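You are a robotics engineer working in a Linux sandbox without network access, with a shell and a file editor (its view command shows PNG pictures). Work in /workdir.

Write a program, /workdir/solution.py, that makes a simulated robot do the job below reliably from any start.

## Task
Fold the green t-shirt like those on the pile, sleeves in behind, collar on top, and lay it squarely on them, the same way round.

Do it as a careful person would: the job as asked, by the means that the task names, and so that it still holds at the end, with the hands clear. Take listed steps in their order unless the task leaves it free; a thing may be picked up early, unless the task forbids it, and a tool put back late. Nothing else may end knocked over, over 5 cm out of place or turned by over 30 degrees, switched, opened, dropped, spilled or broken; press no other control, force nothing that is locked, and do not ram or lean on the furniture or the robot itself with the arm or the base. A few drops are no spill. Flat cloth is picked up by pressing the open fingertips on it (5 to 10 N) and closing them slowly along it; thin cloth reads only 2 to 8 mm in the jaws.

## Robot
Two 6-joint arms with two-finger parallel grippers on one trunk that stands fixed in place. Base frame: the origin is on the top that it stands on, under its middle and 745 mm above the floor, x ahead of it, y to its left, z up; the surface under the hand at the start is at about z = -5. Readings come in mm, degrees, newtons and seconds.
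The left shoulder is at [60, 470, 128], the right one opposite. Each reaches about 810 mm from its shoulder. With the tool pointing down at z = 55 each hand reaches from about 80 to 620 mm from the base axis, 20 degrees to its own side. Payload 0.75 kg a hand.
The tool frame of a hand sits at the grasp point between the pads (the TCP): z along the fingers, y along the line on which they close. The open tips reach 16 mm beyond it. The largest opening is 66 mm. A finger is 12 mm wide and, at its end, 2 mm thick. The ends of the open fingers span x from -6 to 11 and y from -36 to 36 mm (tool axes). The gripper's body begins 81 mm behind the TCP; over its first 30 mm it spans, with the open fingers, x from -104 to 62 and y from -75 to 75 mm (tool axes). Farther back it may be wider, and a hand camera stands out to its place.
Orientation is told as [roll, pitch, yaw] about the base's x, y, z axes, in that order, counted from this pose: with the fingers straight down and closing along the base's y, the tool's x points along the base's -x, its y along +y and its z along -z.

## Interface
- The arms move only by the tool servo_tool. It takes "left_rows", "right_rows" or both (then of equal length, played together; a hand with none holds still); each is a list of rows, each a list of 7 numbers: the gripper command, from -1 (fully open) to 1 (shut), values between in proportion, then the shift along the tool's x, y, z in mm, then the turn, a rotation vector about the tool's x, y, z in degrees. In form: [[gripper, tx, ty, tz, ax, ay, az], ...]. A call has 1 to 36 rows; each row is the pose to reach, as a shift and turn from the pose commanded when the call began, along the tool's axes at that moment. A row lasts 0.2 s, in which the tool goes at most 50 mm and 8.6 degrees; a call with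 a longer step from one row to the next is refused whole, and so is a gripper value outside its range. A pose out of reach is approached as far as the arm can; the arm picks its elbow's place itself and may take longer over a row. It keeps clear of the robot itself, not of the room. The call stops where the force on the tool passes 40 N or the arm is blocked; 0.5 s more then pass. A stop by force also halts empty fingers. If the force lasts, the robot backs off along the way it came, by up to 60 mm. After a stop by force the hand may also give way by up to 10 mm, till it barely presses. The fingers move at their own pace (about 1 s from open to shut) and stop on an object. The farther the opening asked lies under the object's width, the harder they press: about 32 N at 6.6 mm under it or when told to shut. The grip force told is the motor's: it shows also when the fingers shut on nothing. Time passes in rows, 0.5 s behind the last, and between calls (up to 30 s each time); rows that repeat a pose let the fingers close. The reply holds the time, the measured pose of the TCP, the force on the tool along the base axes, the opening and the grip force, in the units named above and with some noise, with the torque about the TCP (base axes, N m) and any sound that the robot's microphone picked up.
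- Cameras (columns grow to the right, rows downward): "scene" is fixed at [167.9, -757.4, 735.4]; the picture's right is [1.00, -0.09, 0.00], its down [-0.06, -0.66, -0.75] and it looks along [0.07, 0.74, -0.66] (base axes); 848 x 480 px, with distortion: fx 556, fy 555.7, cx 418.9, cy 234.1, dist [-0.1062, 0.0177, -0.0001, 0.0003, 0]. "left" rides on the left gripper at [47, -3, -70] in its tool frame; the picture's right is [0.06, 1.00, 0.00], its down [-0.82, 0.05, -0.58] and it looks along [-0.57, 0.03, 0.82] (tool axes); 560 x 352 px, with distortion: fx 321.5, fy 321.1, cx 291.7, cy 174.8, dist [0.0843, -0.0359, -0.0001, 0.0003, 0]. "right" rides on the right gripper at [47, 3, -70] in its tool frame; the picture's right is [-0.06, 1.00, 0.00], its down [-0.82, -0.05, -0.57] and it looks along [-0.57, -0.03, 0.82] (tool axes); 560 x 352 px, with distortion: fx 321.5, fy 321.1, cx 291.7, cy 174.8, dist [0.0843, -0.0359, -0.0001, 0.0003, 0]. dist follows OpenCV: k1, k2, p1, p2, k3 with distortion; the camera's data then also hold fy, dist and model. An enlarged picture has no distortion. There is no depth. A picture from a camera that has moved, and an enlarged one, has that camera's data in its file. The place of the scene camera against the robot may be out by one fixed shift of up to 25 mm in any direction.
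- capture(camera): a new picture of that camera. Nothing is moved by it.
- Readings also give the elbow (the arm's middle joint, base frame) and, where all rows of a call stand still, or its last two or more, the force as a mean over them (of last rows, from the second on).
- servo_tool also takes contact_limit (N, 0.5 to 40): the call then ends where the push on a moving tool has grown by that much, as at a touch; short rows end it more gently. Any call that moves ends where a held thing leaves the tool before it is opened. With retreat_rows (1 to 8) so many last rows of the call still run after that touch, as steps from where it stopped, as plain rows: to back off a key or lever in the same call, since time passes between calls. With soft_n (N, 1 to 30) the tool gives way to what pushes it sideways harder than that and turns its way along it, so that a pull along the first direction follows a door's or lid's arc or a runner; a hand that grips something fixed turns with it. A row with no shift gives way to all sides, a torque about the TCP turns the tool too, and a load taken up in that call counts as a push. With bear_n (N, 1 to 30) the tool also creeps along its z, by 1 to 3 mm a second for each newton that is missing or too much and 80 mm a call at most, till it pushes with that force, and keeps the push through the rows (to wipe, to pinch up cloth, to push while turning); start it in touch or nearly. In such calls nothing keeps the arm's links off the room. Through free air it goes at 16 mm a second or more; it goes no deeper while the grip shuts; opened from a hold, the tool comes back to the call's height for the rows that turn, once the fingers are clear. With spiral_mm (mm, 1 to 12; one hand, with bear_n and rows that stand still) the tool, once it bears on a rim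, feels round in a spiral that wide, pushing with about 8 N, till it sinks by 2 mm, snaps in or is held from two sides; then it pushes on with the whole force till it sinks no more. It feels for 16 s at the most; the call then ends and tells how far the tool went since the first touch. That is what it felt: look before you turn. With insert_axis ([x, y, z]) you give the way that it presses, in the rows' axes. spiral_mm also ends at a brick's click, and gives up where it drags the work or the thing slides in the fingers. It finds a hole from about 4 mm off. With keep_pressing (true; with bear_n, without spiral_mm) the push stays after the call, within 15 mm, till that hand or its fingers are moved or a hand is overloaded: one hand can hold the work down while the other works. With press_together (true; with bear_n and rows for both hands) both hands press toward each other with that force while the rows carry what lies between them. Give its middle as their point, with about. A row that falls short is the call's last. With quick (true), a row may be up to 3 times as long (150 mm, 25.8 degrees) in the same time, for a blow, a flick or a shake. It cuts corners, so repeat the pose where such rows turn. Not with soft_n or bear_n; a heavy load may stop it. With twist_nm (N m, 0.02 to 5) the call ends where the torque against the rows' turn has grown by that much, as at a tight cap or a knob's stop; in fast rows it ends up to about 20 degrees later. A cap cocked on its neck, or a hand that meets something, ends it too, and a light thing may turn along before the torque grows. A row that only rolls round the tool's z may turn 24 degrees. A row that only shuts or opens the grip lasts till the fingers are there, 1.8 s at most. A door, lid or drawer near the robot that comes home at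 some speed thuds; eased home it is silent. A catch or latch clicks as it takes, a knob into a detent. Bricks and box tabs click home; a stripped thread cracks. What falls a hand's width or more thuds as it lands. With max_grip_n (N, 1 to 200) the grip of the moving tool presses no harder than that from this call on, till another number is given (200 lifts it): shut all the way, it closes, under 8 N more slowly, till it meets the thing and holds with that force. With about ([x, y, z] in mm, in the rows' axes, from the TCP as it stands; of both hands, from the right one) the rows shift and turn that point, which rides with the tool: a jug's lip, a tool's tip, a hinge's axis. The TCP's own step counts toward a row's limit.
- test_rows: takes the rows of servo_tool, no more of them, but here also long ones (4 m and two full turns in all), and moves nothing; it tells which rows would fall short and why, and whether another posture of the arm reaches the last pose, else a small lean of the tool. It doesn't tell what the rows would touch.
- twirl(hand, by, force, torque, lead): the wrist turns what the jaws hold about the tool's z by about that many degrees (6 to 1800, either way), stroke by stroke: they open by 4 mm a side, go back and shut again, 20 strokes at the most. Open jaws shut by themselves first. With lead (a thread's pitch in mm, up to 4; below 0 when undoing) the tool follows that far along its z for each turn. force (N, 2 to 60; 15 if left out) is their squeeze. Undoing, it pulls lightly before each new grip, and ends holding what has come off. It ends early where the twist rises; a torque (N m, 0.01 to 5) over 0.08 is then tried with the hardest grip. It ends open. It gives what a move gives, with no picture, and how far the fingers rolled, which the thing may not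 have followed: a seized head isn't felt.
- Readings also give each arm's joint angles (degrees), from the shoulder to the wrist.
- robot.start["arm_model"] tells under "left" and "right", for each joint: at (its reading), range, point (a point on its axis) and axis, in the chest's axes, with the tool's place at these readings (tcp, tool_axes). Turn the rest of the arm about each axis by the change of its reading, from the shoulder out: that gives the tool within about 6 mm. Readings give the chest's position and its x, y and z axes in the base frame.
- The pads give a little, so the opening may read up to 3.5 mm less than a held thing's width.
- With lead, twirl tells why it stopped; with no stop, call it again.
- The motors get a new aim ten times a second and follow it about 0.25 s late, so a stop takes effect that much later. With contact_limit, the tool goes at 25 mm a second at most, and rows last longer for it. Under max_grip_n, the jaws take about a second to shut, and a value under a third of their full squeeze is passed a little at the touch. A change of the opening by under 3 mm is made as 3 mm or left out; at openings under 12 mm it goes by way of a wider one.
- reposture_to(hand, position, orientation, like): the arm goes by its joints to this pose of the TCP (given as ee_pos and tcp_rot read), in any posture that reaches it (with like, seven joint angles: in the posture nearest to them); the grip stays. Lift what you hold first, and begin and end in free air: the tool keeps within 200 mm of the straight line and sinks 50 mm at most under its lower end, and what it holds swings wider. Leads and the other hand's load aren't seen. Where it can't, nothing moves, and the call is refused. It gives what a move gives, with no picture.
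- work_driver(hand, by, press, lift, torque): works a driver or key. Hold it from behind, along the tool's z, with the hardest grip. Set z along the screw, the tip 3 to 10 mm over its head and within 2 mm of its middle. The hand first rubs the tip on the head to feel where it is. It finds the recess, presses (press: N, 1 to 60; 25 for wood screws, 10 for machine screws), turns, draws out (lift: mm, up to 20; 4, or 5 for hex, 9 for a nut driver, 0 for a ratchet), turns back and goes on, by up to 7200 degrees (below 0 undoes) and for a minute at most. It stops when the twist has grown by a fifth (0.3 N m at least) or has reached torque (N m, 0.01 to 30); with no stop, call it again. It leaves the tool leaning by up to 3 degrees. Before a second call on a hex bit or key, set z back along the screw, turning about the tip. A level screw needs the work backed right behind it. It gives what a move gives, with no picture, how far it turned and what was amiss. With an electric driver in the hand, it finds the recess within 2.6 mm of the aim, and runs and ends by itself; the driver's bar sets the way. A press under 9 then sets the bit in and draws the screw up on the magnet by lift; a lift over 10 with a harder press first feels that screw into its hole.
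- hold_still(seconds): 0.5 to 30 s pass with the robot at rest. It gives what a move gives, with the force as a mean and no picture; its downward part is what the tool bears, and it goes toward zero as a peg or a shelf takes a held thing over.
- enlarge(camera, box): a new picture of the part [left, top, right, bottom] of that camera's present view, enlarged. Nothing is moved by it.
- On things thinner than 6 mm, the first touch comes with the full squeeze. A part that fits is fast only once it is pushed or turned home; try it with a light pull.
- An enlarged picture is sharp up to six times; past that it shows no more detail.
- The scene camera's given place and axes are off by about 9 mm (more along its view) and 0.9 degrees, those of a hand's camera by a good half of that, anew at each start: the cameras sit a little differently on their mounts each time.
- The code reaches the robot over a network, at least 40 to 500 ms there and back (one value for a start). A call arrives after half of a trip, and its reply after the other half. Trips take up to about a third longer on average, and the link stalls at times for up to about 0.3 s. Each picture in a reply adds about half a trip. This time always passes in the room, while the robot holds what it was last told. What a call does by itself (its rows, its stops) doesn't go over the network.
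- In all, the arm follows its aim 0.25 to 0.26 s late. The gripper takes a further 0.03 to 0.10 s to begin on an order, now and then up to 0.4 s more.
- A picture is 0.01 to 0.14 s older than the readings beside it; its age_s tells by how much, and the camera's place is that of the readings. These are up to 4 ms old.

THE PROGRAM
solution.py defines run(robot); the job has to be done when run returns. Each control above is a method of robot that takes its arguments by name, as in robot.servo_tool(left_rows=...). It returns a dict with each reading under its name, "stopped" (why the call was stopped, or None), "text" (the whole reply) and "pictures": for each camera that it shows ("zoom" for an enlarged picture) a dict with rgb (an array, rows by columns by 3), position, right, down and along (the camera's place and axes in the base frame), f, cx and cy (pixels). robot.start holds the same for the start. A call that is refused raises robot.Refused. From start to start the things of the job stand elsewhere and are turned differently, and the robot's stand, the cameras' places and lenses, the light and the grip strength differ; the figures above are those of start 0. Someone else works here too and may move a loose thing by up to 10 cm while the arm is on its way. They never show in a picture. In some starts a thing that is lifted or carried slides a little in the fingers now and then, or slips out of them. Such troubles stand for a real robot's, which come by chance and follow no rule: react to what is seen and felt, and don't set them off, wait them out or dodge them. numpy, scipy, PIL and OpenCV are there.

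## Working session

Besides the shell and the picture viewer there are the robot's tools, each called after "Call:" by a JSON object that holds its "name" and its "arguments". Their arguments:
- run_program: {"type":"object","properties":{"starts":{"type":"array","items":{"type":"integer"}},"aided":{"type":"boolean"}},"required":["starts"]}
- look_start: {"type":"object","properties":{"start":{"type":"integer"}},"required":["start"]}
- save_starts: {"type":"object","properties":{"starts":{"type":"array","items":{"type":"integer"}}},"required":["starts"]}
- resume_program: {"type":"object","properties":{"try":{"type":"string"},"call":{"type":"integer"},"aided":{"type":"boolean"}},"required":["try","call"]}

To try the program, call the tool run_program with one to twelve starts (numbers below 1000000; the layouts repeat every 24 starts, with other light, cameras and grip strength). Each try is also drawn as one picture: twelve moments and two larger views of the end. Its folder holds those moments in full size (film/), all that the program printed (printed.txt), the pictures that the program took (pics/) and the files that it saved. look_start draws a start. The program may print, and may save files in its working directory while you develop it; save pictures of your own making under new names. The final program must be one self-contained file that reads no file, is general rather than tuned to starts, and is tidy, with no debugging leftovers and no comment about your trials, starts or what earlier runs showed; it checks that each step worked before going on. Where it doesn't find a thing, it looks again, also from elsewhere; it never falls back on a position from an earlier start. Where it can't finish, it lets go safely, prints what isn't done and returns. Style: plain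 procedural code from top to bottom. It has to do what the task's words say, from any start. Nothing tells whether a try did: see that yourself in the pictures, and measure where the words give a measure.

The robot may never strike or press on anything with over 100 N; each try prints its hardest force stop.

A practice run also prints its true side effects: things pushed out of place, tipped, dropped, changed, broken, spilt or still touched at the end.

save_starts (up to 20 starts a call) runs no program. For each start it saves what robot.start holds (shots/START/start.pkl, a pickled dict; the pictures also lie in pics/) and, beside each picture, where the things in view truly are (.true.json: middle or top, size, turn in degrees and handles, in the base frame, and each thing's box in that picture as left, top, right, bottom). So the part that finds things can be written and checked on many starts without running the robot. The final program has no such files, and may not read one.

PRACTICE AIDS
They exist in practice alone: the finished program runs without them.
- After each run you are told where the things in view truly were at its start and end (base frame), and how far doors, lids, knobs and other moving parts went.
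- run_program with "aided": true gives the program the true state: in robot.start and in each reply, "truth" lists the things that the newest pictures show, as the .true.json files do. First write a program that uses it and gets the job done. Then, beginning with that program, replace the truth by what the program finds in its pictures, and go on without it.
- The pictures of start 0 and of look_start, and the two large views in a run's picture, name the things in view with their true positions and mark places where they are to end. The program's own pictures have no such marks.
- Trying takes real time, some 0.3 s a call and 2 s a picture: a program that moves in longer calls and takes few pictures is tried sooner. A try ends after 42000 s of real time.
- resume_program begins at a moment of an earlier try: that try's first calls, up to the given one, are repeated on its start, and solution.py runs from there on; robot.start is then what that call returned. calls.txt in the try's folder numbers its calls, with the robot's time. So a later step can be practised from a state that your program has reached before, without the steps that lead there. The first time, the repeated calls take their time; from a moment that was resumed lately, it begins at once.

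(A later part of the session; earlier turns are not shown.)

Call:
{"name": "run_program", "arguments": {"starts": [23,19,16,9,5,13,0,21,2,4,1,7], "aided": true}}

```text
start 23: the program ran to its end; ended at 126 s after 79 calls; force stops 0; side effects: none; picture: runs/012_start23/film.png
truly, at the start (base frame, mm): green t-shirt middle [-11.0, 150.0, 12.0], its own corners (two of the hem, then the upper outer ends) [[-66.0, 151.0, -6.0], [-5.0, 153.0, -8.0], [-9.0, 80.0, -8.0], [1.0, 272.0, -8.0]], the middle of its top edge [46.0, 161.0, -7.0], 22% lying open; washing basket middle [326.0, -312.0, 56.0], turned -91.0 degrees; porch cactus middle [466.0, 700.0, 71.0], turned -95.0 degrees
truly, at the end (base frame, mm): green t-shirt middle [-11.0, 150.0, 12.0], its own corners (two of the hem, then the upper outer ends) [[-66.0, 151.0, -6.0], [-5.0, 153.0, -8.0], [-9.0, 80.0, -8.0], [1.0, 272.0, -8.0]], the middle of its top edge [46.0, 161.0, -7.0], 22% lying open; folded green t-shirt middle [-43.0, -234.0, 22.0], turned -65.0 degrees; folded green t-shirt middle [-42.0, -246.0, 1.0], turned -68.0 degrees; washing basket middle [326.0, -312.0, 56.0], turned -91.0 degrees

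start 19: the program ran to its end; ended at 153 s after 79 calls; force stops 0; side effects: none; picture: runs/012_start19/film.png
truly, at the start (base frame, mm): green t-shirt middle [126.0, 107.0, 12.0], its own corners (two of the hem, then the upper outer ends) [[74.0, 86.0, -7.0], [130.0, 113.0, -8.0], [155.0, 43.0, -9.0], [88.0, 224.0, -8.0]], the middle of its top edge [173.0, 140.0, -8.0], 22% lying open; porch cactus middle [650.0, 497.0, 71.0], turned -101.0 degrees; folded green t-shirt middle [61.0, -235.0, 21.0], turned -70.0 degrees; folded green t-shirt middle [61.0, -246.0, 0.0], turned -73.0 degrees
truly, at the end (base frame, mm): green t-shirt middle [126.0, 107.0, 12.0], its own corners (two of the hem, then the upper outer ends) [[74.0, 86.0, -7.0], [130.0, 113.0, -8.0], [155.0, 43.0, -9.0], [88.0, 224.0, -8.0]], the middle of its top edge [173.0, 140.0, -8.0], 22% lying open; folded green t-shirt middle [61.0, -235.0, 21.0], turned -70.0 degrees; folded green t-shirt middle [61.0, -246.0, 0.0], turned -73.0 degrees; washing basket middle [399.0, -493.0, 55.0], turned -97.0 degrees

start 16: the program ran to its end; ended at 136 s after 81 calls; force stops 0; side effects: none; picture: runs/012_start16/film.png
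truly, at the start (base frame, mm): green t-shirt middle [49.0, 179.0, 21.0], its own corners (two of the hem, then the upper outer ends) [[-1.0, 155.0, 2.0], [53.0, 185.0, 1.0], [82.0, 117.0, 0.0], [3.0, 293.0, 1.0]], the middle of its top edge [94.0, 215.0, 1.0], 22% lying open; washing basket middle [481.0, -293.0, 64.0], turned -77.0 degrees; porch cactus middle [388.0, 725.0, 80.0], turned -81.0 degrees
truly, at the end (base frame, mm): green t-shirt middle [49.0, 179.0, 21.0], its own corners (two of the hem, then the upper outer ends) [[-1.0, 155.0, 2.0], [53.0, 185.0, 1.0], [82.0, 117.0, 0.0], [3.0, 293.0, 1.0]], the middle of its top edge [94.0, 215.0, 1.0], 22% lying open; folded green t-shirt middle [37.0, -198.0, 31.0], turned -68.0 degrees; folded green t-shirt middle [39.0, -200.0, 9.0], turned -71.0 degrees

start 9: the program ran to its end; ended at 138 s after 82 calls; force stops 0; side effects: none; picture: runs/012_start9/film.png
truly, at the start (base frame, mm): green t-shirt middle [99.0, 229.0, 19.0], its own corners (two of the hem, then the upper outer ends) [[44.0, 222.0, 1.0], [104.0, 234.0, -1.0], [112.0, 161.0, -1.0], [90.0, 352.0, -1.0]], the middle of its top edge [153.0, 250.0, -1.0], 22% lying open; washing basket middle [524.0, -251.0, 63.0], turned -80.0 degrees; folded green t-shirt middle [165.0, -208.0, 29.0], turned -88.0 degrees; folded green t-shirt middle [165.0, -220.0, 8.0], turned -91.0 degrees
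truly, at the end (base frame, mm): green t-shirt middle [99.0, 229.0, 19.0], its own corners (two of the hem, then the upper outer ends) [[44.0, 222.0, 1.0], [104.0, 234.0, -1.0], [112.0, 161.0, -1.0], [90.0, 352.0, -1.0]], the middle of its top edge [153.0, 250.0, -1.0], 22% lying open; folded green t-shirt middle [165.0, -208.0, 29.0], turned -88.0 degrees; folded green t-shirt middle [165.0, -220.0, 8.0], turned -91.0 degrees; washing basket middle [524.0, -251.0, 63.0], turned -80.0 degrees

start 5: the program ran to its end; ended at 148 s after 88 calls; force stops 0; side effects: none; picture: runs/012_start5/film.png
truly, at the start (base frame, mm): green t-shirt middle [125.0, 191.0, 16.0], its own corners (two of the hem, then the upper outer ends) [[73.0, 170.0, -3.0], [129.0, 196.0, -4.0], [154.0, 127.0, -5.0], [86.0, 308.0, -4.0]], the middle of its top edge [172.0, 224.0, -4.0], 22% lying open; washing basket middle [583.0, -278.0, 59.0], turned -78.0 degrees; folded green t-shirt middle [170.0, -216.0, 25.0], turned -99.0 degrees; folded green t-shirt middle [166.0, -224.0, 4.0], turned -102.0 degrees; porch cactus middle [494.0, 739.0, 75.0], turned -82.0 degrees
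truly, at the end (base frame, mm): green t-shirt middle [125.0, 191.0, 16.0], its own corners (two of the hem, then the upper outer ends) [[73.0, 170.0, -3.0], [129.0, 196.0, -4.0], [154.0, 127.0, -5.0], [86.0, 308.0, -4.0]], the middle of its top edge [172.0, 224.0, -4.0], 22% lying open; folded green t-shirt middle [170.0, -216.0, 25.0], turned -99.0 degrees; folded green t-shirt middle [166.0, -224.0, 4.0], turned -102.0 degrees

start 13: the program ran to its end; ended at 156 s after 85 calls; force stops 0; side effects: none; picture: runs/012_start13/film.png
truly, at the start (base frame, mm): green t-shirt middle [173.0, 47.0, 13.0], its own corners (two of the hem, then the upper outer ends) [[121.0, 27.0, -5.0], [177.0, 52.0, -7.0], [201.0, -17.0, -7.0], [137.0, 165.0, -7.0]], the middle of its top edge [221.0, 79.0, -7.0], 22% lying open; washing basket middle [397.0, -477.0, 57.0], turned -98.0 degrees; folded green t-shirt middle [126.0, -259.0, 23.0], turned -108.0 degrees; folded green t-shirt middle [121.0, -272.0, 2.0], turned -111.0 degrees
truly, at the end (base frame, mm): green t-shirt middle [173.0, 47.0, 13.0], its own corners (two of the hem, then the upper outer ends) [[121.0, 27.0, -5.0], [177.0, 52.0, -7.0], [201.0, -17.0, -7.0], [137.0, 165.0, -7.0]], the middle of its top edge [221.0, 79.0, -7.0], 22% lying open; folded green t-shirt middle [126.0, -259.0, 23.0], turned -108.0 degrees; folded green t-shirt middle [121.0, -272.0, 2.0], turned -111.0 degrees; washing basket middle [397.0, -477.0, 57.0], turned -98.0 degrees

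start 0: the program ran to its end; ended at 147 s after 85 calls; force stops 0; side effects: none; picture: runs/012_start0/film.png
truly, at the start (base frame, mm): green t-shirt middle [154.0, 87.0, 16.0], its own corners (two of the hem, then the upper outer ends) [[99.0, 80.0, -2.0], [159.0, 91.0, -4.0], [166.0, 18.0, -4.0], [148.0, 210.0, -4.0]], the middle of its top edge [208.0, 106.0, -3.0], 22% lying open; washing basket middle [514.0, -386.0, 60.0], turned -88.0 degrees; porch cactus middle [605.0, 631.0, 75.0], turned -92.0 degrees; folded green t-shirt middle [165.0, -178.0, 26.0], turned -108.0 degrees; folded green t-shirt middle [160.0, -185.0, 5.0], turned -111.0 degrees
truly, at the end (base frame, mm): green t-shirt middle [154.0, 87.0, 16.0], its own corners (two of the hem, then the upper outer ends) [[99.0, 80.0, -2.0], [159.0, 91.0, -4.0], [166.0, 18.0, -4.0], [148.0, 210.0, -4.0]], the middle of its top edge [208.0, 106.0, -3.0], 22% lying open; folded green t-shirt middle [165.0, -178.0, 26.0], turned -108.0 degrees; folded green t-shirt middle [160.0, -185.0, 5.0], turned -111.0 degrees; washing basket middle [514.0, -386.0, 60.0], turned -88.0 degrees

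start 21: the program ran to its end; ended at 143 s after 80 calls; force stops 0; side effects: none; picture: runs/012_start21/film.png
truly, at the start (base frame, mm): green t-shirt middle [88.0, 206.0, 13.0], its own corners (two of the hem, then the upper outer ends) [[34.0, 192.0, -5.0], [93.0, 211.0, -7.0], [109.0, 139.0, -7.0], [65.0, 327.0, -7.0]], the middle of its top edge [139.0, 232.0, -7.0], 22% lying open; washing basket middle [478.0, -303.0, 57.0], turned -86.0 degrees; folded green t-shirt middle [166.0, -163.0, 23.0], turned -83.0 degrees; folded green t-shirt middle [168.0, -167.0, 2.0], turned -85.0 degrees
truly, at the end (base frame, mm): green t-shirt middle [88.0, 206.0, 13.0], its own corners (two of the hem, then the upper outer ends) [[34.0, 192.0, -5.0], [93.0, 211.0, -7.0], [109.0, 139.0, -7.0], [65.0, 327.0, -7.0]], the middle of its top edge [139.0, 232.0, -7.0], 22% lying open; folded green t-shirt middle [166.0, -163.0, 23.0], turned -83.0 degrees; folded green t-shirt middle [168.0, -167.0, 2.0], turned -85.0 degrees

start 2: the program ran to its end; ended at 138 s after 81 calls; force stops 0; side effects: none; picture: runs/012_start2/film.png
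truly, at the start (base frame, mm): green t-shirt middle [164.0, 107.0, 13.0], its own corners (two of the hem, then the upper outer ends) [[112.0, 87.0, -6.0], [169.0, 112.0, -7.0], [193.0, 43.0, -8.0], [129.0, 225.0, -7.0]], the middle of its top edge [213.0, 139.0, -7.0], 22% lying open; washing basket middle [459.0, -429.0, 56.0], turned -92.0 degrees; folded green t-shirt middle [94.0, -242.0, 22.0], turned -96.0 degrees
truly, at the end (base frame, mm): green t-shirt middle [164.0, 107.0, 13.0], its own corners (two of the hem, then the upper outer ends) [[112.0, 87.0, -6.0], [169.0, 112.0, -7.0], [193.0, 43.0, -8.0], [129.0, 225.0, -7.0]], the middle of its top edge [213.0, 139.0, -7.0], 22% lying open; folded green t-shirt middle [94.0, -242.0, 22.0], turned -96.0 degrees; folded green t-shirt middle [92.0, -251.0, 1.0], turned -98.0 degrees; washing basket middle [459.0, -429.0, 56.0], turned -92.0 degrees

start 4: the program ran to its end; ended at 149 s after 86 calls; force stops 0; side effects: none; picture: runs/012_start4/film.png
truly, at the start (base frame, mm): green t-shirt middle [157.0, 136.0, 13.0], its own corners (two of the hem, then the upper outer ends) [[108.0, 111.0, -6.0], [161.0, 142.0, -7.0], [192.0, 75.0, -8.0], [109.0, 249.0, -8.0]], the middle of its top edge [202.0, 173.0, -7.0], 22% lying open; washing basket middle [474.0, -320.0, 56.0], turned -93.0 degrees; folded green t-shirt middle [198.0, -208.0, 22.0], turned -90.0 degrees; folded green t-shirt middle [200.0, -212.0, 1.0], turned -93.0 degrees
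truly, at the end (base frame, mm): green t-shirt middle [157.0, 136.0, 13.0], its own corners (two of the hem, then the upper outer ends) [[108.0, 111.0, -6.0], [161.0, 142.0, -7.0], [192.0, 75.0, -8.0], [109.0, 249.0, -8.0]], the middle of its top edge [202.0, 173.0, -7.0], 22% lying open; folded green t-shirt middle [198.0, -208.0, 22.0], turned -90.0 degrees; folded green t-shirt middle [200.0, -212.0, 1.0], turned -93.0 degrees; washing basket middle [474.0, -320.0, 56.0], turned -93.0 degrees

start 1: the program ran to its end; ended at 147 s after 84 calls; force stops 0; side effects: none; picture: runs/012_start1/film.png
truly, at the start (base frame, mm): green t-shirt middle [149.0, 182.0, 13.0], its own corners (two of the hem, then the upper outer ends) [[98.0, 162.0, -6.0], [154.0, 187.0, -7.0], [178.0, 118.0, -8.0], [112.0, 299.0, -8.0]], the middle of its top edge [197.0, 214.0, -7.0], 22% lying open; washing basket middle [450.0, -338.0, 56.0], turned -97.0 degrees; folded green t-shirt middle [143.0, -234.0, 22.0], turned -124.0 degrees; folded green t-shirt middle [137.0, -235.0, 1.0], turned -127.0 degrees
truly, at the end (base frame, mm): green t-shirt middle [149.0, 182.0, 13.0], its own corners (two of the hem, then the upper outer ends) [[98.0, 162.0, -6.0], [154.0, 187.0, -7.0], [178.0, 118.0, -8.0], [112.0, 299.0, -8.0]], the middle of its top edge [197.0, 214.0, -7.0], 22% lying open; folded green t-shirt middle [143.0, -234.0, 22.0], turned -124.0 degrees; folded green t-shirt middle [137.0, -235.0, 1.0], turned -127.0 degrees; washing basket middle [450.0, -338.0, 56.0], turned -97.0 degrees

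start 7: the program ran to its end; ended at 169 s after 85 calls; force stops 0; side effects: none; picture: runs/012_start7/film.png
truly, at the start (base frame, mm): green t-shirt middle [142.0, 130.0, 12.0], its own corners (two of the hem, then the upper outer ends) [[93.0, 104.0, -6.0], [146.0, 136.0, -8.0], [179.0, 71.0, -8.0], [90.0, 242.0, -8.0]], the middle of its top edge [185.0, 169.0, -8.0], 22% lying open; washing basket middle [540.0, -311.0, 56.0], turned -85.0 degrees; folded green t-shirt middle [166.0, -179.0, 22.0], turned -85.0 degrees; folded green t-shirt middle [168.0, -185.0, 1.0], turned -87.0 degrees
truly, at the end (base frame, mm): green t-shirt middle [142.0, 130.0, 12.0], its own corners (two of the hem, then the upper outer ends) [[93.0, 104.0, -6.0], [146.0, 136.0, -8.0], [179.0, 71.0, -8.0], [90.0, 242.0, -8.0]], the middle of its top edge [185.0, 169.0, -8.0], 22% lying open; folded green t-shirt middle [166.0, -179.0, 22.0], turned -85.0 degrees; folded green t-shirt middle [168.0, -185.0, 1.0], turned -87.0 degrees
```

```bash
cd /workdir && grep -A14 CRASH runs/012_start0/log.txt; wc -l src/*.py dev/e6.py
```

```text
CRASH Traceback (most recent call last):
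  File "solution.py", line 113, in run
    try: f(Spy(robot))
         ~^^^^^^^^^^^^
  File "solution.py", line 1170, in run
    shirt=survey(robot); last=None
  File "solution.py", line 1133, in survey
    return see_shirt(GRID[map_table(pictures)].mean(axis=0))
                          ~~~~~~~~~^^^^^^^^^^
  File "solution.py", line 648, in map_table
    shirt = ndimage.binary_fill_holes(largest_part(leafy & (red < -0.7) & top & (norm(GRID) < 650) & ~pile_cells(20)))
                                                   ~~~~~~^~~~~~~~~~~~~~
ValueError: operands could not be broadcast together with shapes (900,900) (450,450) 

   62 src/a_head.py
   98 src/b_arm.py
  107 src/c_move.py
  190 src/d_cam.py
  142 src/e_survey.py
  139 src/f_carry.py
  185 src/g_shirt.py
  113 src/h_spread.py
   31 src/i_fold.py
   76 dev/e6.py
 1143 total
```

```bash
cd /workdir && cat src/a_head.py src/b_arm.py src/c_move.py src/d_cam.py
```

```text
"""Spread out the crumpled green t-shirt, fold it like those on the pile and lay it on them.

Lengths are in mm and angles in degrees. Places are in the base frame.
"""
import itertools

import cv2
import numpy as np
from scipy import ndimage
from scipy.optimize import least_squares
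from scipy.spatial import cKDTree
from scipy.spatial.transform import Rotation

HANDS = ("left", "right")
SIDE = {"left": 1.0, "right": -1.0}
OTHER = {"left": "right", "right": "left"}


class Trouble(Exception):
    """A step could not be done."""


# ---------------------------------------------------------------- geometry

def rot_z(angle):
    c, s = np.cos(np.radians(angle)), np.sin(np.radians(angle))
    return np.array([[c, -s, 0], [s, c, 0], [0, 0, 1.0]])


def rot_y(angle):
    c, s = np.cos(np.radians(angle)), np.sin(np.radians(angle))
    return np.array([[c, 0, s], [0, 1.0, 0], [-s, 0, c]])


def rot_by(vector):
    return cv2.Rodrigues(np.radians(np.asarray(vector, float)))[0]


def turn_of(matrix):
    return Rotation.from_matrix(matrix).as_rotvec(degrees=True)


def norm(v):
    return np.linalg.norm(v, axis=-1)


def unit(v):
    return np.asarray(v, float) / max(norm(v), 1e-9)


def bearing(v):
    return np.degrees(np.arctan2(v[1], v[0]))


def heading(angle):
    return rot_z(angle)[:2, 0]


def wrap(angle):
    return (angle + 180) % 360 - 180


# ---------------------------------------------------------------- arm model

SHOULDER = {hand: np.array([60.0, 470.0 * SIDE[hand], 128.0]) for hand in HANDS}
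UPPER_ARM, ELBOW_BEND, FOREARM, TOOL_LENGTH = 305.94, 11.31, 300.0, 199.7
JOINT_RANGE = np.array([[-168, 168], [-98, 66], [24, 168], [-165, 165], [12, 119], [-166, 166]], float)
DOWN = np.diag([-1.0, 1.0, -1.0])
TUCKED = np.array([0.0, -45.0, 120.0, 0.0, 95.0, 0.0])
OPEN, SHUT = 66.0, 0.0
# Balls (x, y, z, radius) that cover the hand, in tool axes, and the robot's mast.
HAND_BALLS = np.array([[0, 0, -150, 34], [-88, 0, -122, 36], [41, 0, -95, 24], [0, 52, -92, 32], [0, -52, -92, 32],
                       [0, 36, -50, 29], [0, -36, -50, 29], [2, 33, 0, 12], [2, -33, 0, 12]], float)
MAST_BALLS = np.array([[0, 0, 32, 54], [-170, 0, 630, 35], [-110, 0, 675, 75]]
                      + [[4 - 164 * t, 0, 90 + 490 * t, 23] for t in np.linspace(0, 1, 24)])
# What is calibrated for each arm, and how far off each figure is likely to be.
JOINTS, LENS_TURN, LENS_SHIFT, FOOT_TURN, FOOT_SHIFT, FOCUS = (
    slice(0, 6), slice(6, 9), slice(9, 12), slice(12, 15), slice(15, 18), 18)
SPREAD = np.array([1, .2, .4, 2.5, 2, 2.2, .3, .3, .3, 5, 5, 5, .2, .2, .01, 2, 2, 2, .004])

arm = {hand: {"fix": np.zeros(len(SPREAD)), "opening": OPEN} for hand in HANDS}
world = {"table": -5.0, "obstacles": []}
link = {}


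def reading(hand, name):
    return np.array(link["reply"][f"{hand}_{name}"], float)


def read_joints(hand):
    mirror = -SIDE[hand]
    return np.delete(reading(hand, "joint angles"), 2) * [mirror, 1, 1, mirror, 1, mirror]


def true_joints(hand):
    return read_joints(hand) + arm[hand]["fix"][JOINTS]


def chain(q):
    """Elbow, wrist, TCP and tool axes of an ideal arm, from its shoulder."""
    swing = rot_z(q[0])
    elbow = (swing @ rot_y(q[1] + ELBOW_BEND))[:, 2] * UPPER_ARM
    forearm = swing @ rot_y(q[1] + q[2])
    wrist = elbow + forearm[:, 2] * FOREARM
    axes = forearm @ rot_z(q[3]) @ rot_y(q[4]) @ rot_z(q[5])
    return elbow, wrist, wrist + axes[:, 2] * TOOL_LENGTH, axes


def tool_pose(hand, q, fix=None):
    fix = arm[hand]["fix"] if fix is None else fix
    foot = rot_by(fix[FOOT_TURN])
    tcp, axes = chain(q)[2:]
    return SHOULDER[hand] + fix[FOOT_SHIFT] + foot @ tcp, foot @ axes


def solve(hand, tcp, axes):
    """The joint angles that put the tool at a pose, or None."""
    fix = arm[hand]["fix"]
    foot = rot_by(fix[FOOT_TURN])
    axes = foot.T @ axes
    wrist = foot.T @ (tcp - SHOULDER[hand] - fix[FOOT_SHIFT]) - axes[:, 2] * TOOL_LENGTH
    cos = (wrist @ wrist - UPPER_ARM ** 2 - FOREARM ** 2) / (2 * UPPER_ARM * FOREARM)
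    if abs(cos) > 1:
        return None
    bend = np.arccos(cos)
    lift = np.arccos(wrist[2] / norm(wrist)) - np.arctan2(FOREARM * np.sin(bend), UPPER_ARM + FOREARM * cos)
    q = [bearing(wrist), np.degrees(lift) - ELBOW_BEND, np.degrees(bend) + ELBOW_BEND]
    rest = (rot_z(q[0]) @ rot_y(q[1] + q[2])).T @ axes
    q = np.array(q + [bearing(rest[:, 2]), np.degrees(np.arccos(np.clip(rest[2, 2], -1, 1))),
                      bearing([-rest[2, 0], rest[2, 1]])])
    return q if np.all((q >= JOINT_RANGE[:, 0]) & (q <= JOINT_RANGE[:, 1])) else None


def arm_balls(hand, q):
    """Balls that cover an arm: two for its foot, six for the upper arm, seven for the forearm, then the hand."""
    elbow, wrist, tcp, axes = chain(q)
    t = np.linspace(0, 1, 7)[:, None]
    middles = np.vstack([[0, 0, -100], [-148, 0, -85], elbow * t[:-1], elbow + (wrist - elbow) * t,
                         tcp + HAND_BALLS[:, :3] @ axes.T])
    radii = np.r_[117, 76, 55, 35, 35, 35, 35, 45, 55, 45, 32, 32, 38, 38, 36, HAND_BALLS[:, 3]]
    return np.c_[middles + SHOULDER[hand], radii]


def gap(a, b):
    return (norm(a[:, None, :3] - b[None, :, :3]) - a[:, None, 3] - b[None, :, 3]).min()


def clearance(hand, q, other=None):
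    """The least distance from the arm to the mast, its own foot, the room and the other arm."""
    balls = arm_balls(hand, q)
    moving = balls[4:]
    height = moving[:, 2] - world["table"]
    gaps = [gap(moving, MAST_BALLS), gap(balls[14:], balls[:6]), (height - moving[:, 3])[:-4].min()]
    if other is not None:
        gaps.append(gap(moving, arm_balls(OTHER[hand], other)))
    for distance, top in world["obstacles"]:
        gaps.append((np.hypot(at(distance, moving), np.maximum(height - top, 0)) - moving[:, 3]).min())
    return min(gaps)


# ---------------------------------------------------------------- moving

STICTION = np.array([0.25, 0.25, 0.45, 0.2, 0.1, 0.25])  # by how much each joint stops short of its aim


def sag(q):
    """By how much the joints give under the arm's weight."""
    elbow, wrist, tcp = (point[:2] @ heading(q[0]) / 500 for point in chain(q)[:3])
    return np.array([0, 0.7 * tcp, 0.8 * (tcp - elbow), 0, 0.6 * (tcp - wrist), 0])


def settle_aim(hand):
    """Give the arm an absolute aim where it stands, from which later rows count."""
    q = true_joints(hand)
    tcp, axes = chain(read_joints(hand) - sag(q))[2:]
    try:
        link["reply"] = link["robot"].reposture_to(
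            hand=hand, position=(tcp + SHOULDER[hand]).tolist(), like=reading(hand, "joint angles").tolist(),
            orientation=Rotation.from_matrix(axes @ DOWN).as_euler("xyz", degrees=True).tolist())
    except link["robot"].Refused:
        log("sync refused")  #DBG
        return
    arm[hand].update(aim=(tcp, axes), q=q, lead=np.zeros(6), unsure=False)
    log_reply("sync", [hand])  #DBG


def rows_for(hand, path):
    """The rows for a path, with the aim and the joints' lead that they end with."""
    (origin, frame), last, lead = (arm[hand][key] for key in ("aim", "q", "lead"))
    rows, turn = [], np.zeros(3)
    for q, opening in path:
        lead, last = np.clip(lead + (q - last) / 2, -STICTION, STICTION), q
        tcp, axes = chain(q - arm[hand]["fix"][JOINTS] - sag(q) + lead)[2:]
        short = turn_of(frame.T @ axes)
        turn = min((short, short - 360 * unit(short)), key=lambda choice: norm(choice - turn))
        rows.append(np.r_[1 - 2 * opening / OPEN, frame.T @ (tcp - origin), turn].tolist())
    return rows, (tcp, axes), lead


def drive(paths, **options):
    """Play rows of (joint angles, opening) for one or both hands. True if all of them were reached."""
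    count = max(len(path) for path in paths.values())
    paths = {hand: path + [path[-1]] * (count - len(path)) for hand, path in paths.items()}
    first = 0
    while first < count:
        turns = np.max([norm(np.array(rows_for(hand, path[first:first + 36])[0])[:, 4:]) for hand, path in paths.items()], axis=0)
        last = first + next((i for i, turn in enumerate(turns) if turn > 175), len(turns))
        plans = {hand: rows_for(hand, path[first:last]) for hand, path in paths.items()}
        reply = link["reply"] = link["robot"].servo_tool(**{f"{hand}_rows": plans[hand][0] for hand in paths}, **options)
        reached = not reply["stopped"] and "out of reach" not in reply["text"]
        for hand, (_, aim, lead) in plans.items():
            q, opening = paths[hand][last - 1]
            arm[hand].update(aim=aim, q=q, lead=lead, opening=opening)
            if not reached:
                arm[hand].update(aim=chain(read_joints(hand))[2:], q=true_joints(hand), unsure=True)
        log_reply("drive", list(paths))  #DBG
        if not reached:
            return False
        first = last
    return True


def joint_steps(begin, end, pace=1.0):
    """Postures from one to another, so close together that each makes a row."""
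    for count in itertools.count(max(1, int(np.abs(end - begin).max() / (10 * pace)))):
        steps = np.linspace(begin, end, count + 1)
        poses = [chain(q)[2:] for q in steps]
        if all(norm(a[0] - b[0]) < 42 * pace and norm(turn_of(a[1].T @ b[1])) < 7.5 * pace
               for a, b in zip(poses, poses[1:])):
            return list(steps[1:])


def route(hand, goal):
    """Postures by which the empty hand gets to a goal without touching anything, or None."""
    begin, other = arm[hand]["q"], arm[OTHER[hand]]["q"]
    margin = min(20, clearance(hand, begin, other) - 2, max(clearance(hand, goal, other), 6) - 2)
    lowest = min(world["table"] + 120, *(tool_pose(hand, q)[0][2] - 5 for q in (begin, goal)))

    def drawn_in(q, share):
        return np.r_[q[0], (q + (TUCKED - q) * share)[1:5], q[5]]

    for leave, arrive in ((0, 0), (.3, 0), (0, .3), (.3, .3), (.6, 0), (0, .6), (.6, .6), (1, .3), (.3, 1), (1, 1)):
        stops = [begin, drawn_in(begin, leave), drawn_in(goal, arrive), goal]
        legs = [(a, b) for a, b in zip(stops, stops[1:]) if norm(a - b) > 0]
        if all(clearance(hand, q, other) > margin and tool_pose(hand, q)[0][2] > lowest
               for a, b in legs for q in np.linspace(a, b, 2 + int(np.abs(b - a).max() / 3))):
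            return [q for a, b in legs for q in joint_steps(a, b, pace=2.0) + [b]] + [goal]
    return None


def go_to(hand, goal, opening=OPEN, rest=0, make_room=True):
    """Move an empty hand through free air and let it rest for some rows. True if it got there."""
    if arm[hand]["unsure"]:
        settle_aim(hand)
    way = route(hand, goal)
    if way is None and make_room and arm[OTHER[hand]]["opening"] > SHUT and tuck(OTHER[hand]):
        way = route(hand, goal)
    return way is not None and drive({hand: [(q, opening) for q in way + [goal] * rest]}, quick=True)


def tuck(hand):
    """Draw an arm in over its own foot, out of the other's way and view."""
    q = arm[hand]["q"]
    goal = np.r_[np.clip(q[0], -110, 110), TUCKED[1:5], q[5]]
    return norm(goal - q) < 5 or go_to(hand, goal, make_room=False)


# ---------------------------------------------------------------- cameras

CELL, EXTENT = 2.0, 900.0
AXIS = np.arange(-EXTENT, EXTENT, CELL, dtype=np.float32)
GRID = np.stack(np.meshgrid(AXIS, AXIS, indexing="ij"), axis=-1)


def at(grid, points):
    """The values of a map of the table at some places."""
    index = np.clip(np.rint((np.asarray(points)[..., :2] + EXTENT) / CELL).astype(int), 0, len(AXIS) - 1)
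    return grid[index[..., 0], index[..., 1]]


def distance_to(mask):
    return np.minimum(cv2.distanceTransform((~mask).astype(np.uint8), cv2.DIST_L2, 5), EXTENT) * CELL


def depth_in(mask):
    """How far each cell lies inside a mask; below zero outside it."""
    return distance_to(~mask) - distance_to(mask)


def without_specks(mask, radius):
    return distance_to(distance_to(~mask) > radius) <= radius


def largest_part(mask):
    labels, count = ndimage.label(mask)
    return labels == np.bincount(labels.ravel())[1:].argmax() + 1 if count else mask


def placed(points, origin, angle):
    """Points of a flat shape that is turned by an angle and put at a place."""
    return np.asarray(points, float) @ rot_z(angle)[:2, :2].T + origin


def seen_from(points, origin, angle):
    """The reverse of placed."""
    return (np.asarray(points, float) - origin) @ rot_z(angle)[:2, :2]


def above(points, height=0.0):
    """Places on the map, raised to a height over the table."""
    points = np.asarray(points, float)[..., :2]
    z = np.broadcast_to(world["table"] + height, points.shape[:-1])
    return np.concatenate([points, z[..., None]], axis=-1)


def camera_axes(picture):
    return np.c_[picture["right"], picture["down"], picture["along"]]


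def camera_pose(picture, fix=None):
    """Where the hand's camera truly was for a picture."""
    hand, q = picture["hand"], picture["joints"]
    fix = arm[hand]["fix"] if fix is None else fix
    read_tcp, read_axes = chain(q)[2:]
    tcp, axes = tool_pose(hand, q + fix[JOINTS], fix)
    change = axes @ read_axes.T
    place = tcp + change @ (picture["position"] - SHOULDER[hand] - read_tcp) + axes @ fix[LENS_SHIFT]
    return place, change @ camera_axes(picture) @ rot_by(fix[LENS_TURN])


def project(picture, points, fix=None):
    """Pixels (column, row) at which points show; far outside the picture for those out of view."""
    fix = arm[picture["hand"]]["fix"] if fix is None else fix
    place, axes = camera_pose(picture, fix)
    local = (points - place) @ axes
    flat = local[..., :2] / np.maximum(local[..., 2:], 1.0)
    r2 = np.minimum((flat ** 2).sum(axis=-1, keepdims=True), 1.5)
    flat = flat * (1 + picture["dist"][0] * r2 + picture["dist"][1] * r2 ** 2) * (1 + fix[FOCUS])
    return flat * [picture["f"], picture["fy"]] + [picture["cx"], picture["cy"]]


def back_project(picture, pixels, height):
    """Where the rays through some pixels meet a level over the table."""
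    lens = np.array([[picture["f"], 0, picture["cx"]], [0, picture["fy"], picture["cy"]], [0, 0, 1]])
    flat = cv2.undistortPoints(np.asarray(pixels, float)[None], lens, np.asarray(picture["dist"]))[:, 0]
    place, axes = camera_pose(picture)
    rays = np.c_[flat, np.ones(len(flat))] @ axes.T
    return place + rays * (world["table"] + height - place[2]) / rays[:, 2:]


def sample(image, pixels):
    return cv2.remap(image, pixels.astype(np.float32), None, cv2.INTER_LINEAR)


def take_picture(hand):
    picture = dict(link["robot"].capture(camera=hand)["pictures"][hand], hand=hand, joints=read_joints(hand))
    picture["robot"] = np.vstack([MAST_BALLS, arm_balls(hand, true_joints(hand))[2:11],
                                  arm_balls(OTHER[hand], true_joints(OTHER[hand]))[2:]])
    log_picture(picture)  #DBG
    return picture


def find_fingers(pictures):
    """The pixels that a hand's open fingers cover: those that stay dark in its pictures."""
    light = np.percentile([picture["rgb"].mean(axis=-1) for picture in pictures], 75, axis=0)
    dark = ndimage.binary_opening(light < 0.55 * np.percentile(light, 85), iterations=2)
    labels, mask = ndimage.label(dark)[0], np.zeros(dark.shape, np.uint8)
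    rows, columns = dark.shape
    for column in (3, columns - 4):
        finger = labels == np.bincount(labels[:, column], minlength=2)[1:].argmax() + 1
        outline = np.vstack([np.argwhere(finger)[:, ::-1], [column, rows]])
        cv2.fillPoly(mask, [cv2.convexHull(outline.astype(np.int32))], 1)
    return cv2.dilate(mask, np.ones((15, 15)))


def in_view(picture):
    """The pixels of a picture that no part of the robot covers."""
    if "free" not in picture:
        covered = arm[picture["hand"]]["fingers"].copy()
        place, axes = camera_pose(picture)
        for ball in picture["robot"]:
            ray = unit(ball[:3] - place)
            if ray @ axes[:, 2] > 0.4:
                across = unit(np.cross(ray, axes[:, 1]))
                rim = np.array([ball[:3] + ball[3] * rot_by(ray * angle) @ across for angle in range(0, 360, 30)])
                cv2.fillPoly(covered, [project(picture, rim).astype(np.int32)], 1)
        picture["free"] = 1 - covered
    return picture["free"]


def on_map(picture, image, points):
    """An image that belongs to a picture as it shows at some points, and which of them are in view."""
    pixels = project(picture, points)
    return sample(image, pixels), sample(in_view(picture) * 255, pixels) == 255


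def viewing_posture(hand, eye, target, roll=None):
    """A clear posture in which the camera looks at a target from a place, or from as near it as it gets."""
    offset, mount = arm[hand]["mount"]
    home = SHOULDER[hand] + np.r_[unit((target - SHOULDER[hand])[:2]) * 300, 250]
    for share in np.linspace(0, 0.8, 9):
        place = eye + (home - eye) * share
        along = unit(target - place)
        found = []
        for turn in range(0, 360, 15):
            right = unit(np.cross(np.r_[heading(turn), 0], along))
            axes = np.c_[right, np.cross(along, right), along] @ mount.T
            q = solve(hand, place - axes @ offset, axes)
            if q is not None and q[4] > 25 and abs(q[3]) < 100 and clearance(hand, q) > 30:
                cost = norm(q - arm[hand]["q"]) if roll is None else abs(q[5] - roll)
                found.append((cost, q))
        if found:
            return min(found, key=lambda item: item[0])[1]
    return None


def look_from(hand, eye, target, roll=None):
    """A list with the picture from that place, or an empty one if the hand cannot get there."""
    q = viewing_posture(hand, eye, target, roll)
    return [take_picture(hand)] if q is not None and go_to(hand, q, rest=4) else []


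def greenness(rgb):
    soft = cv2.GaussianBlur(rgb.astype(np.float32), (0, 0), 0.8) + 8
    return np.log(soft[..., 1] / np.maximum(soft[..., 0], soft[..., 2]))


def find_eggs(picture):
    """Pixels of the three eggs of the print (orange, white, blue), or None."""
    rgb = picture["rgb"]
    green = greenness(rgb)
    if (green > 0.12).sum() < 300:
        return None
    red = cv2.GaussianBlur(rgb[..., 0].astype(np.float32), (0, 0), 0.8)
    cloth = np.percentile(red[green > 0.12], 40)
    for contrast in (1.6, 1.4, 1.9):
        light = (red > cloth * contrast + 8).astype(np.uint8)
        count, labels, stats, middles = cv2.connectedComponentsWithStats(light)
        outside = cv2.dilate(light, np.ones((3, 3))) == 0
        ovals = []
        for i in np.flatnonzero((stats[:, 4] > 60) & (stats[:, 4] < 9000)):
            blob = labels == i
            ring = (cv2.dilate(blob.astype(np.uint8), np.ones((7, 7))) > 0) & outside
            ellipse = 4 * np.pi * np.sqrt(abs(np.linalg.det(np.cov(np.argwhere(blob).T))))
            cut = blob[[0, -1]].any() or blob[:, [0, -1]].any()
            if not cut and ring.any() and (green[ring] > 0.05).mean() > 0.93 and stats[i, 4] > 0.975 * ellipse:
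                colour = rgb[blob].mean(axis=0)
                ovals.append((stats[i, 4], colour[2] / colour[0], middles[i]))
        ovals = sorted(ovals, key=lambda oval: -oval[0])[:3]
        if len(ovals) == 3 and ovals[2][0] > 0.5 * ovals[0][0]:
            eggs = np.array([oval[2] for oval in sorted(ovals, key=lambda oval: oval[1])])
            span = norm(eggs[0] - eggs[2])
            if norm(eggs[0] + eggs[2] - 2 * eggs[1]) < 0.25 * span and 1.4 < span / np.sqrt(ovals[1][0]) < 3.6:
                return eggs
    return None
```

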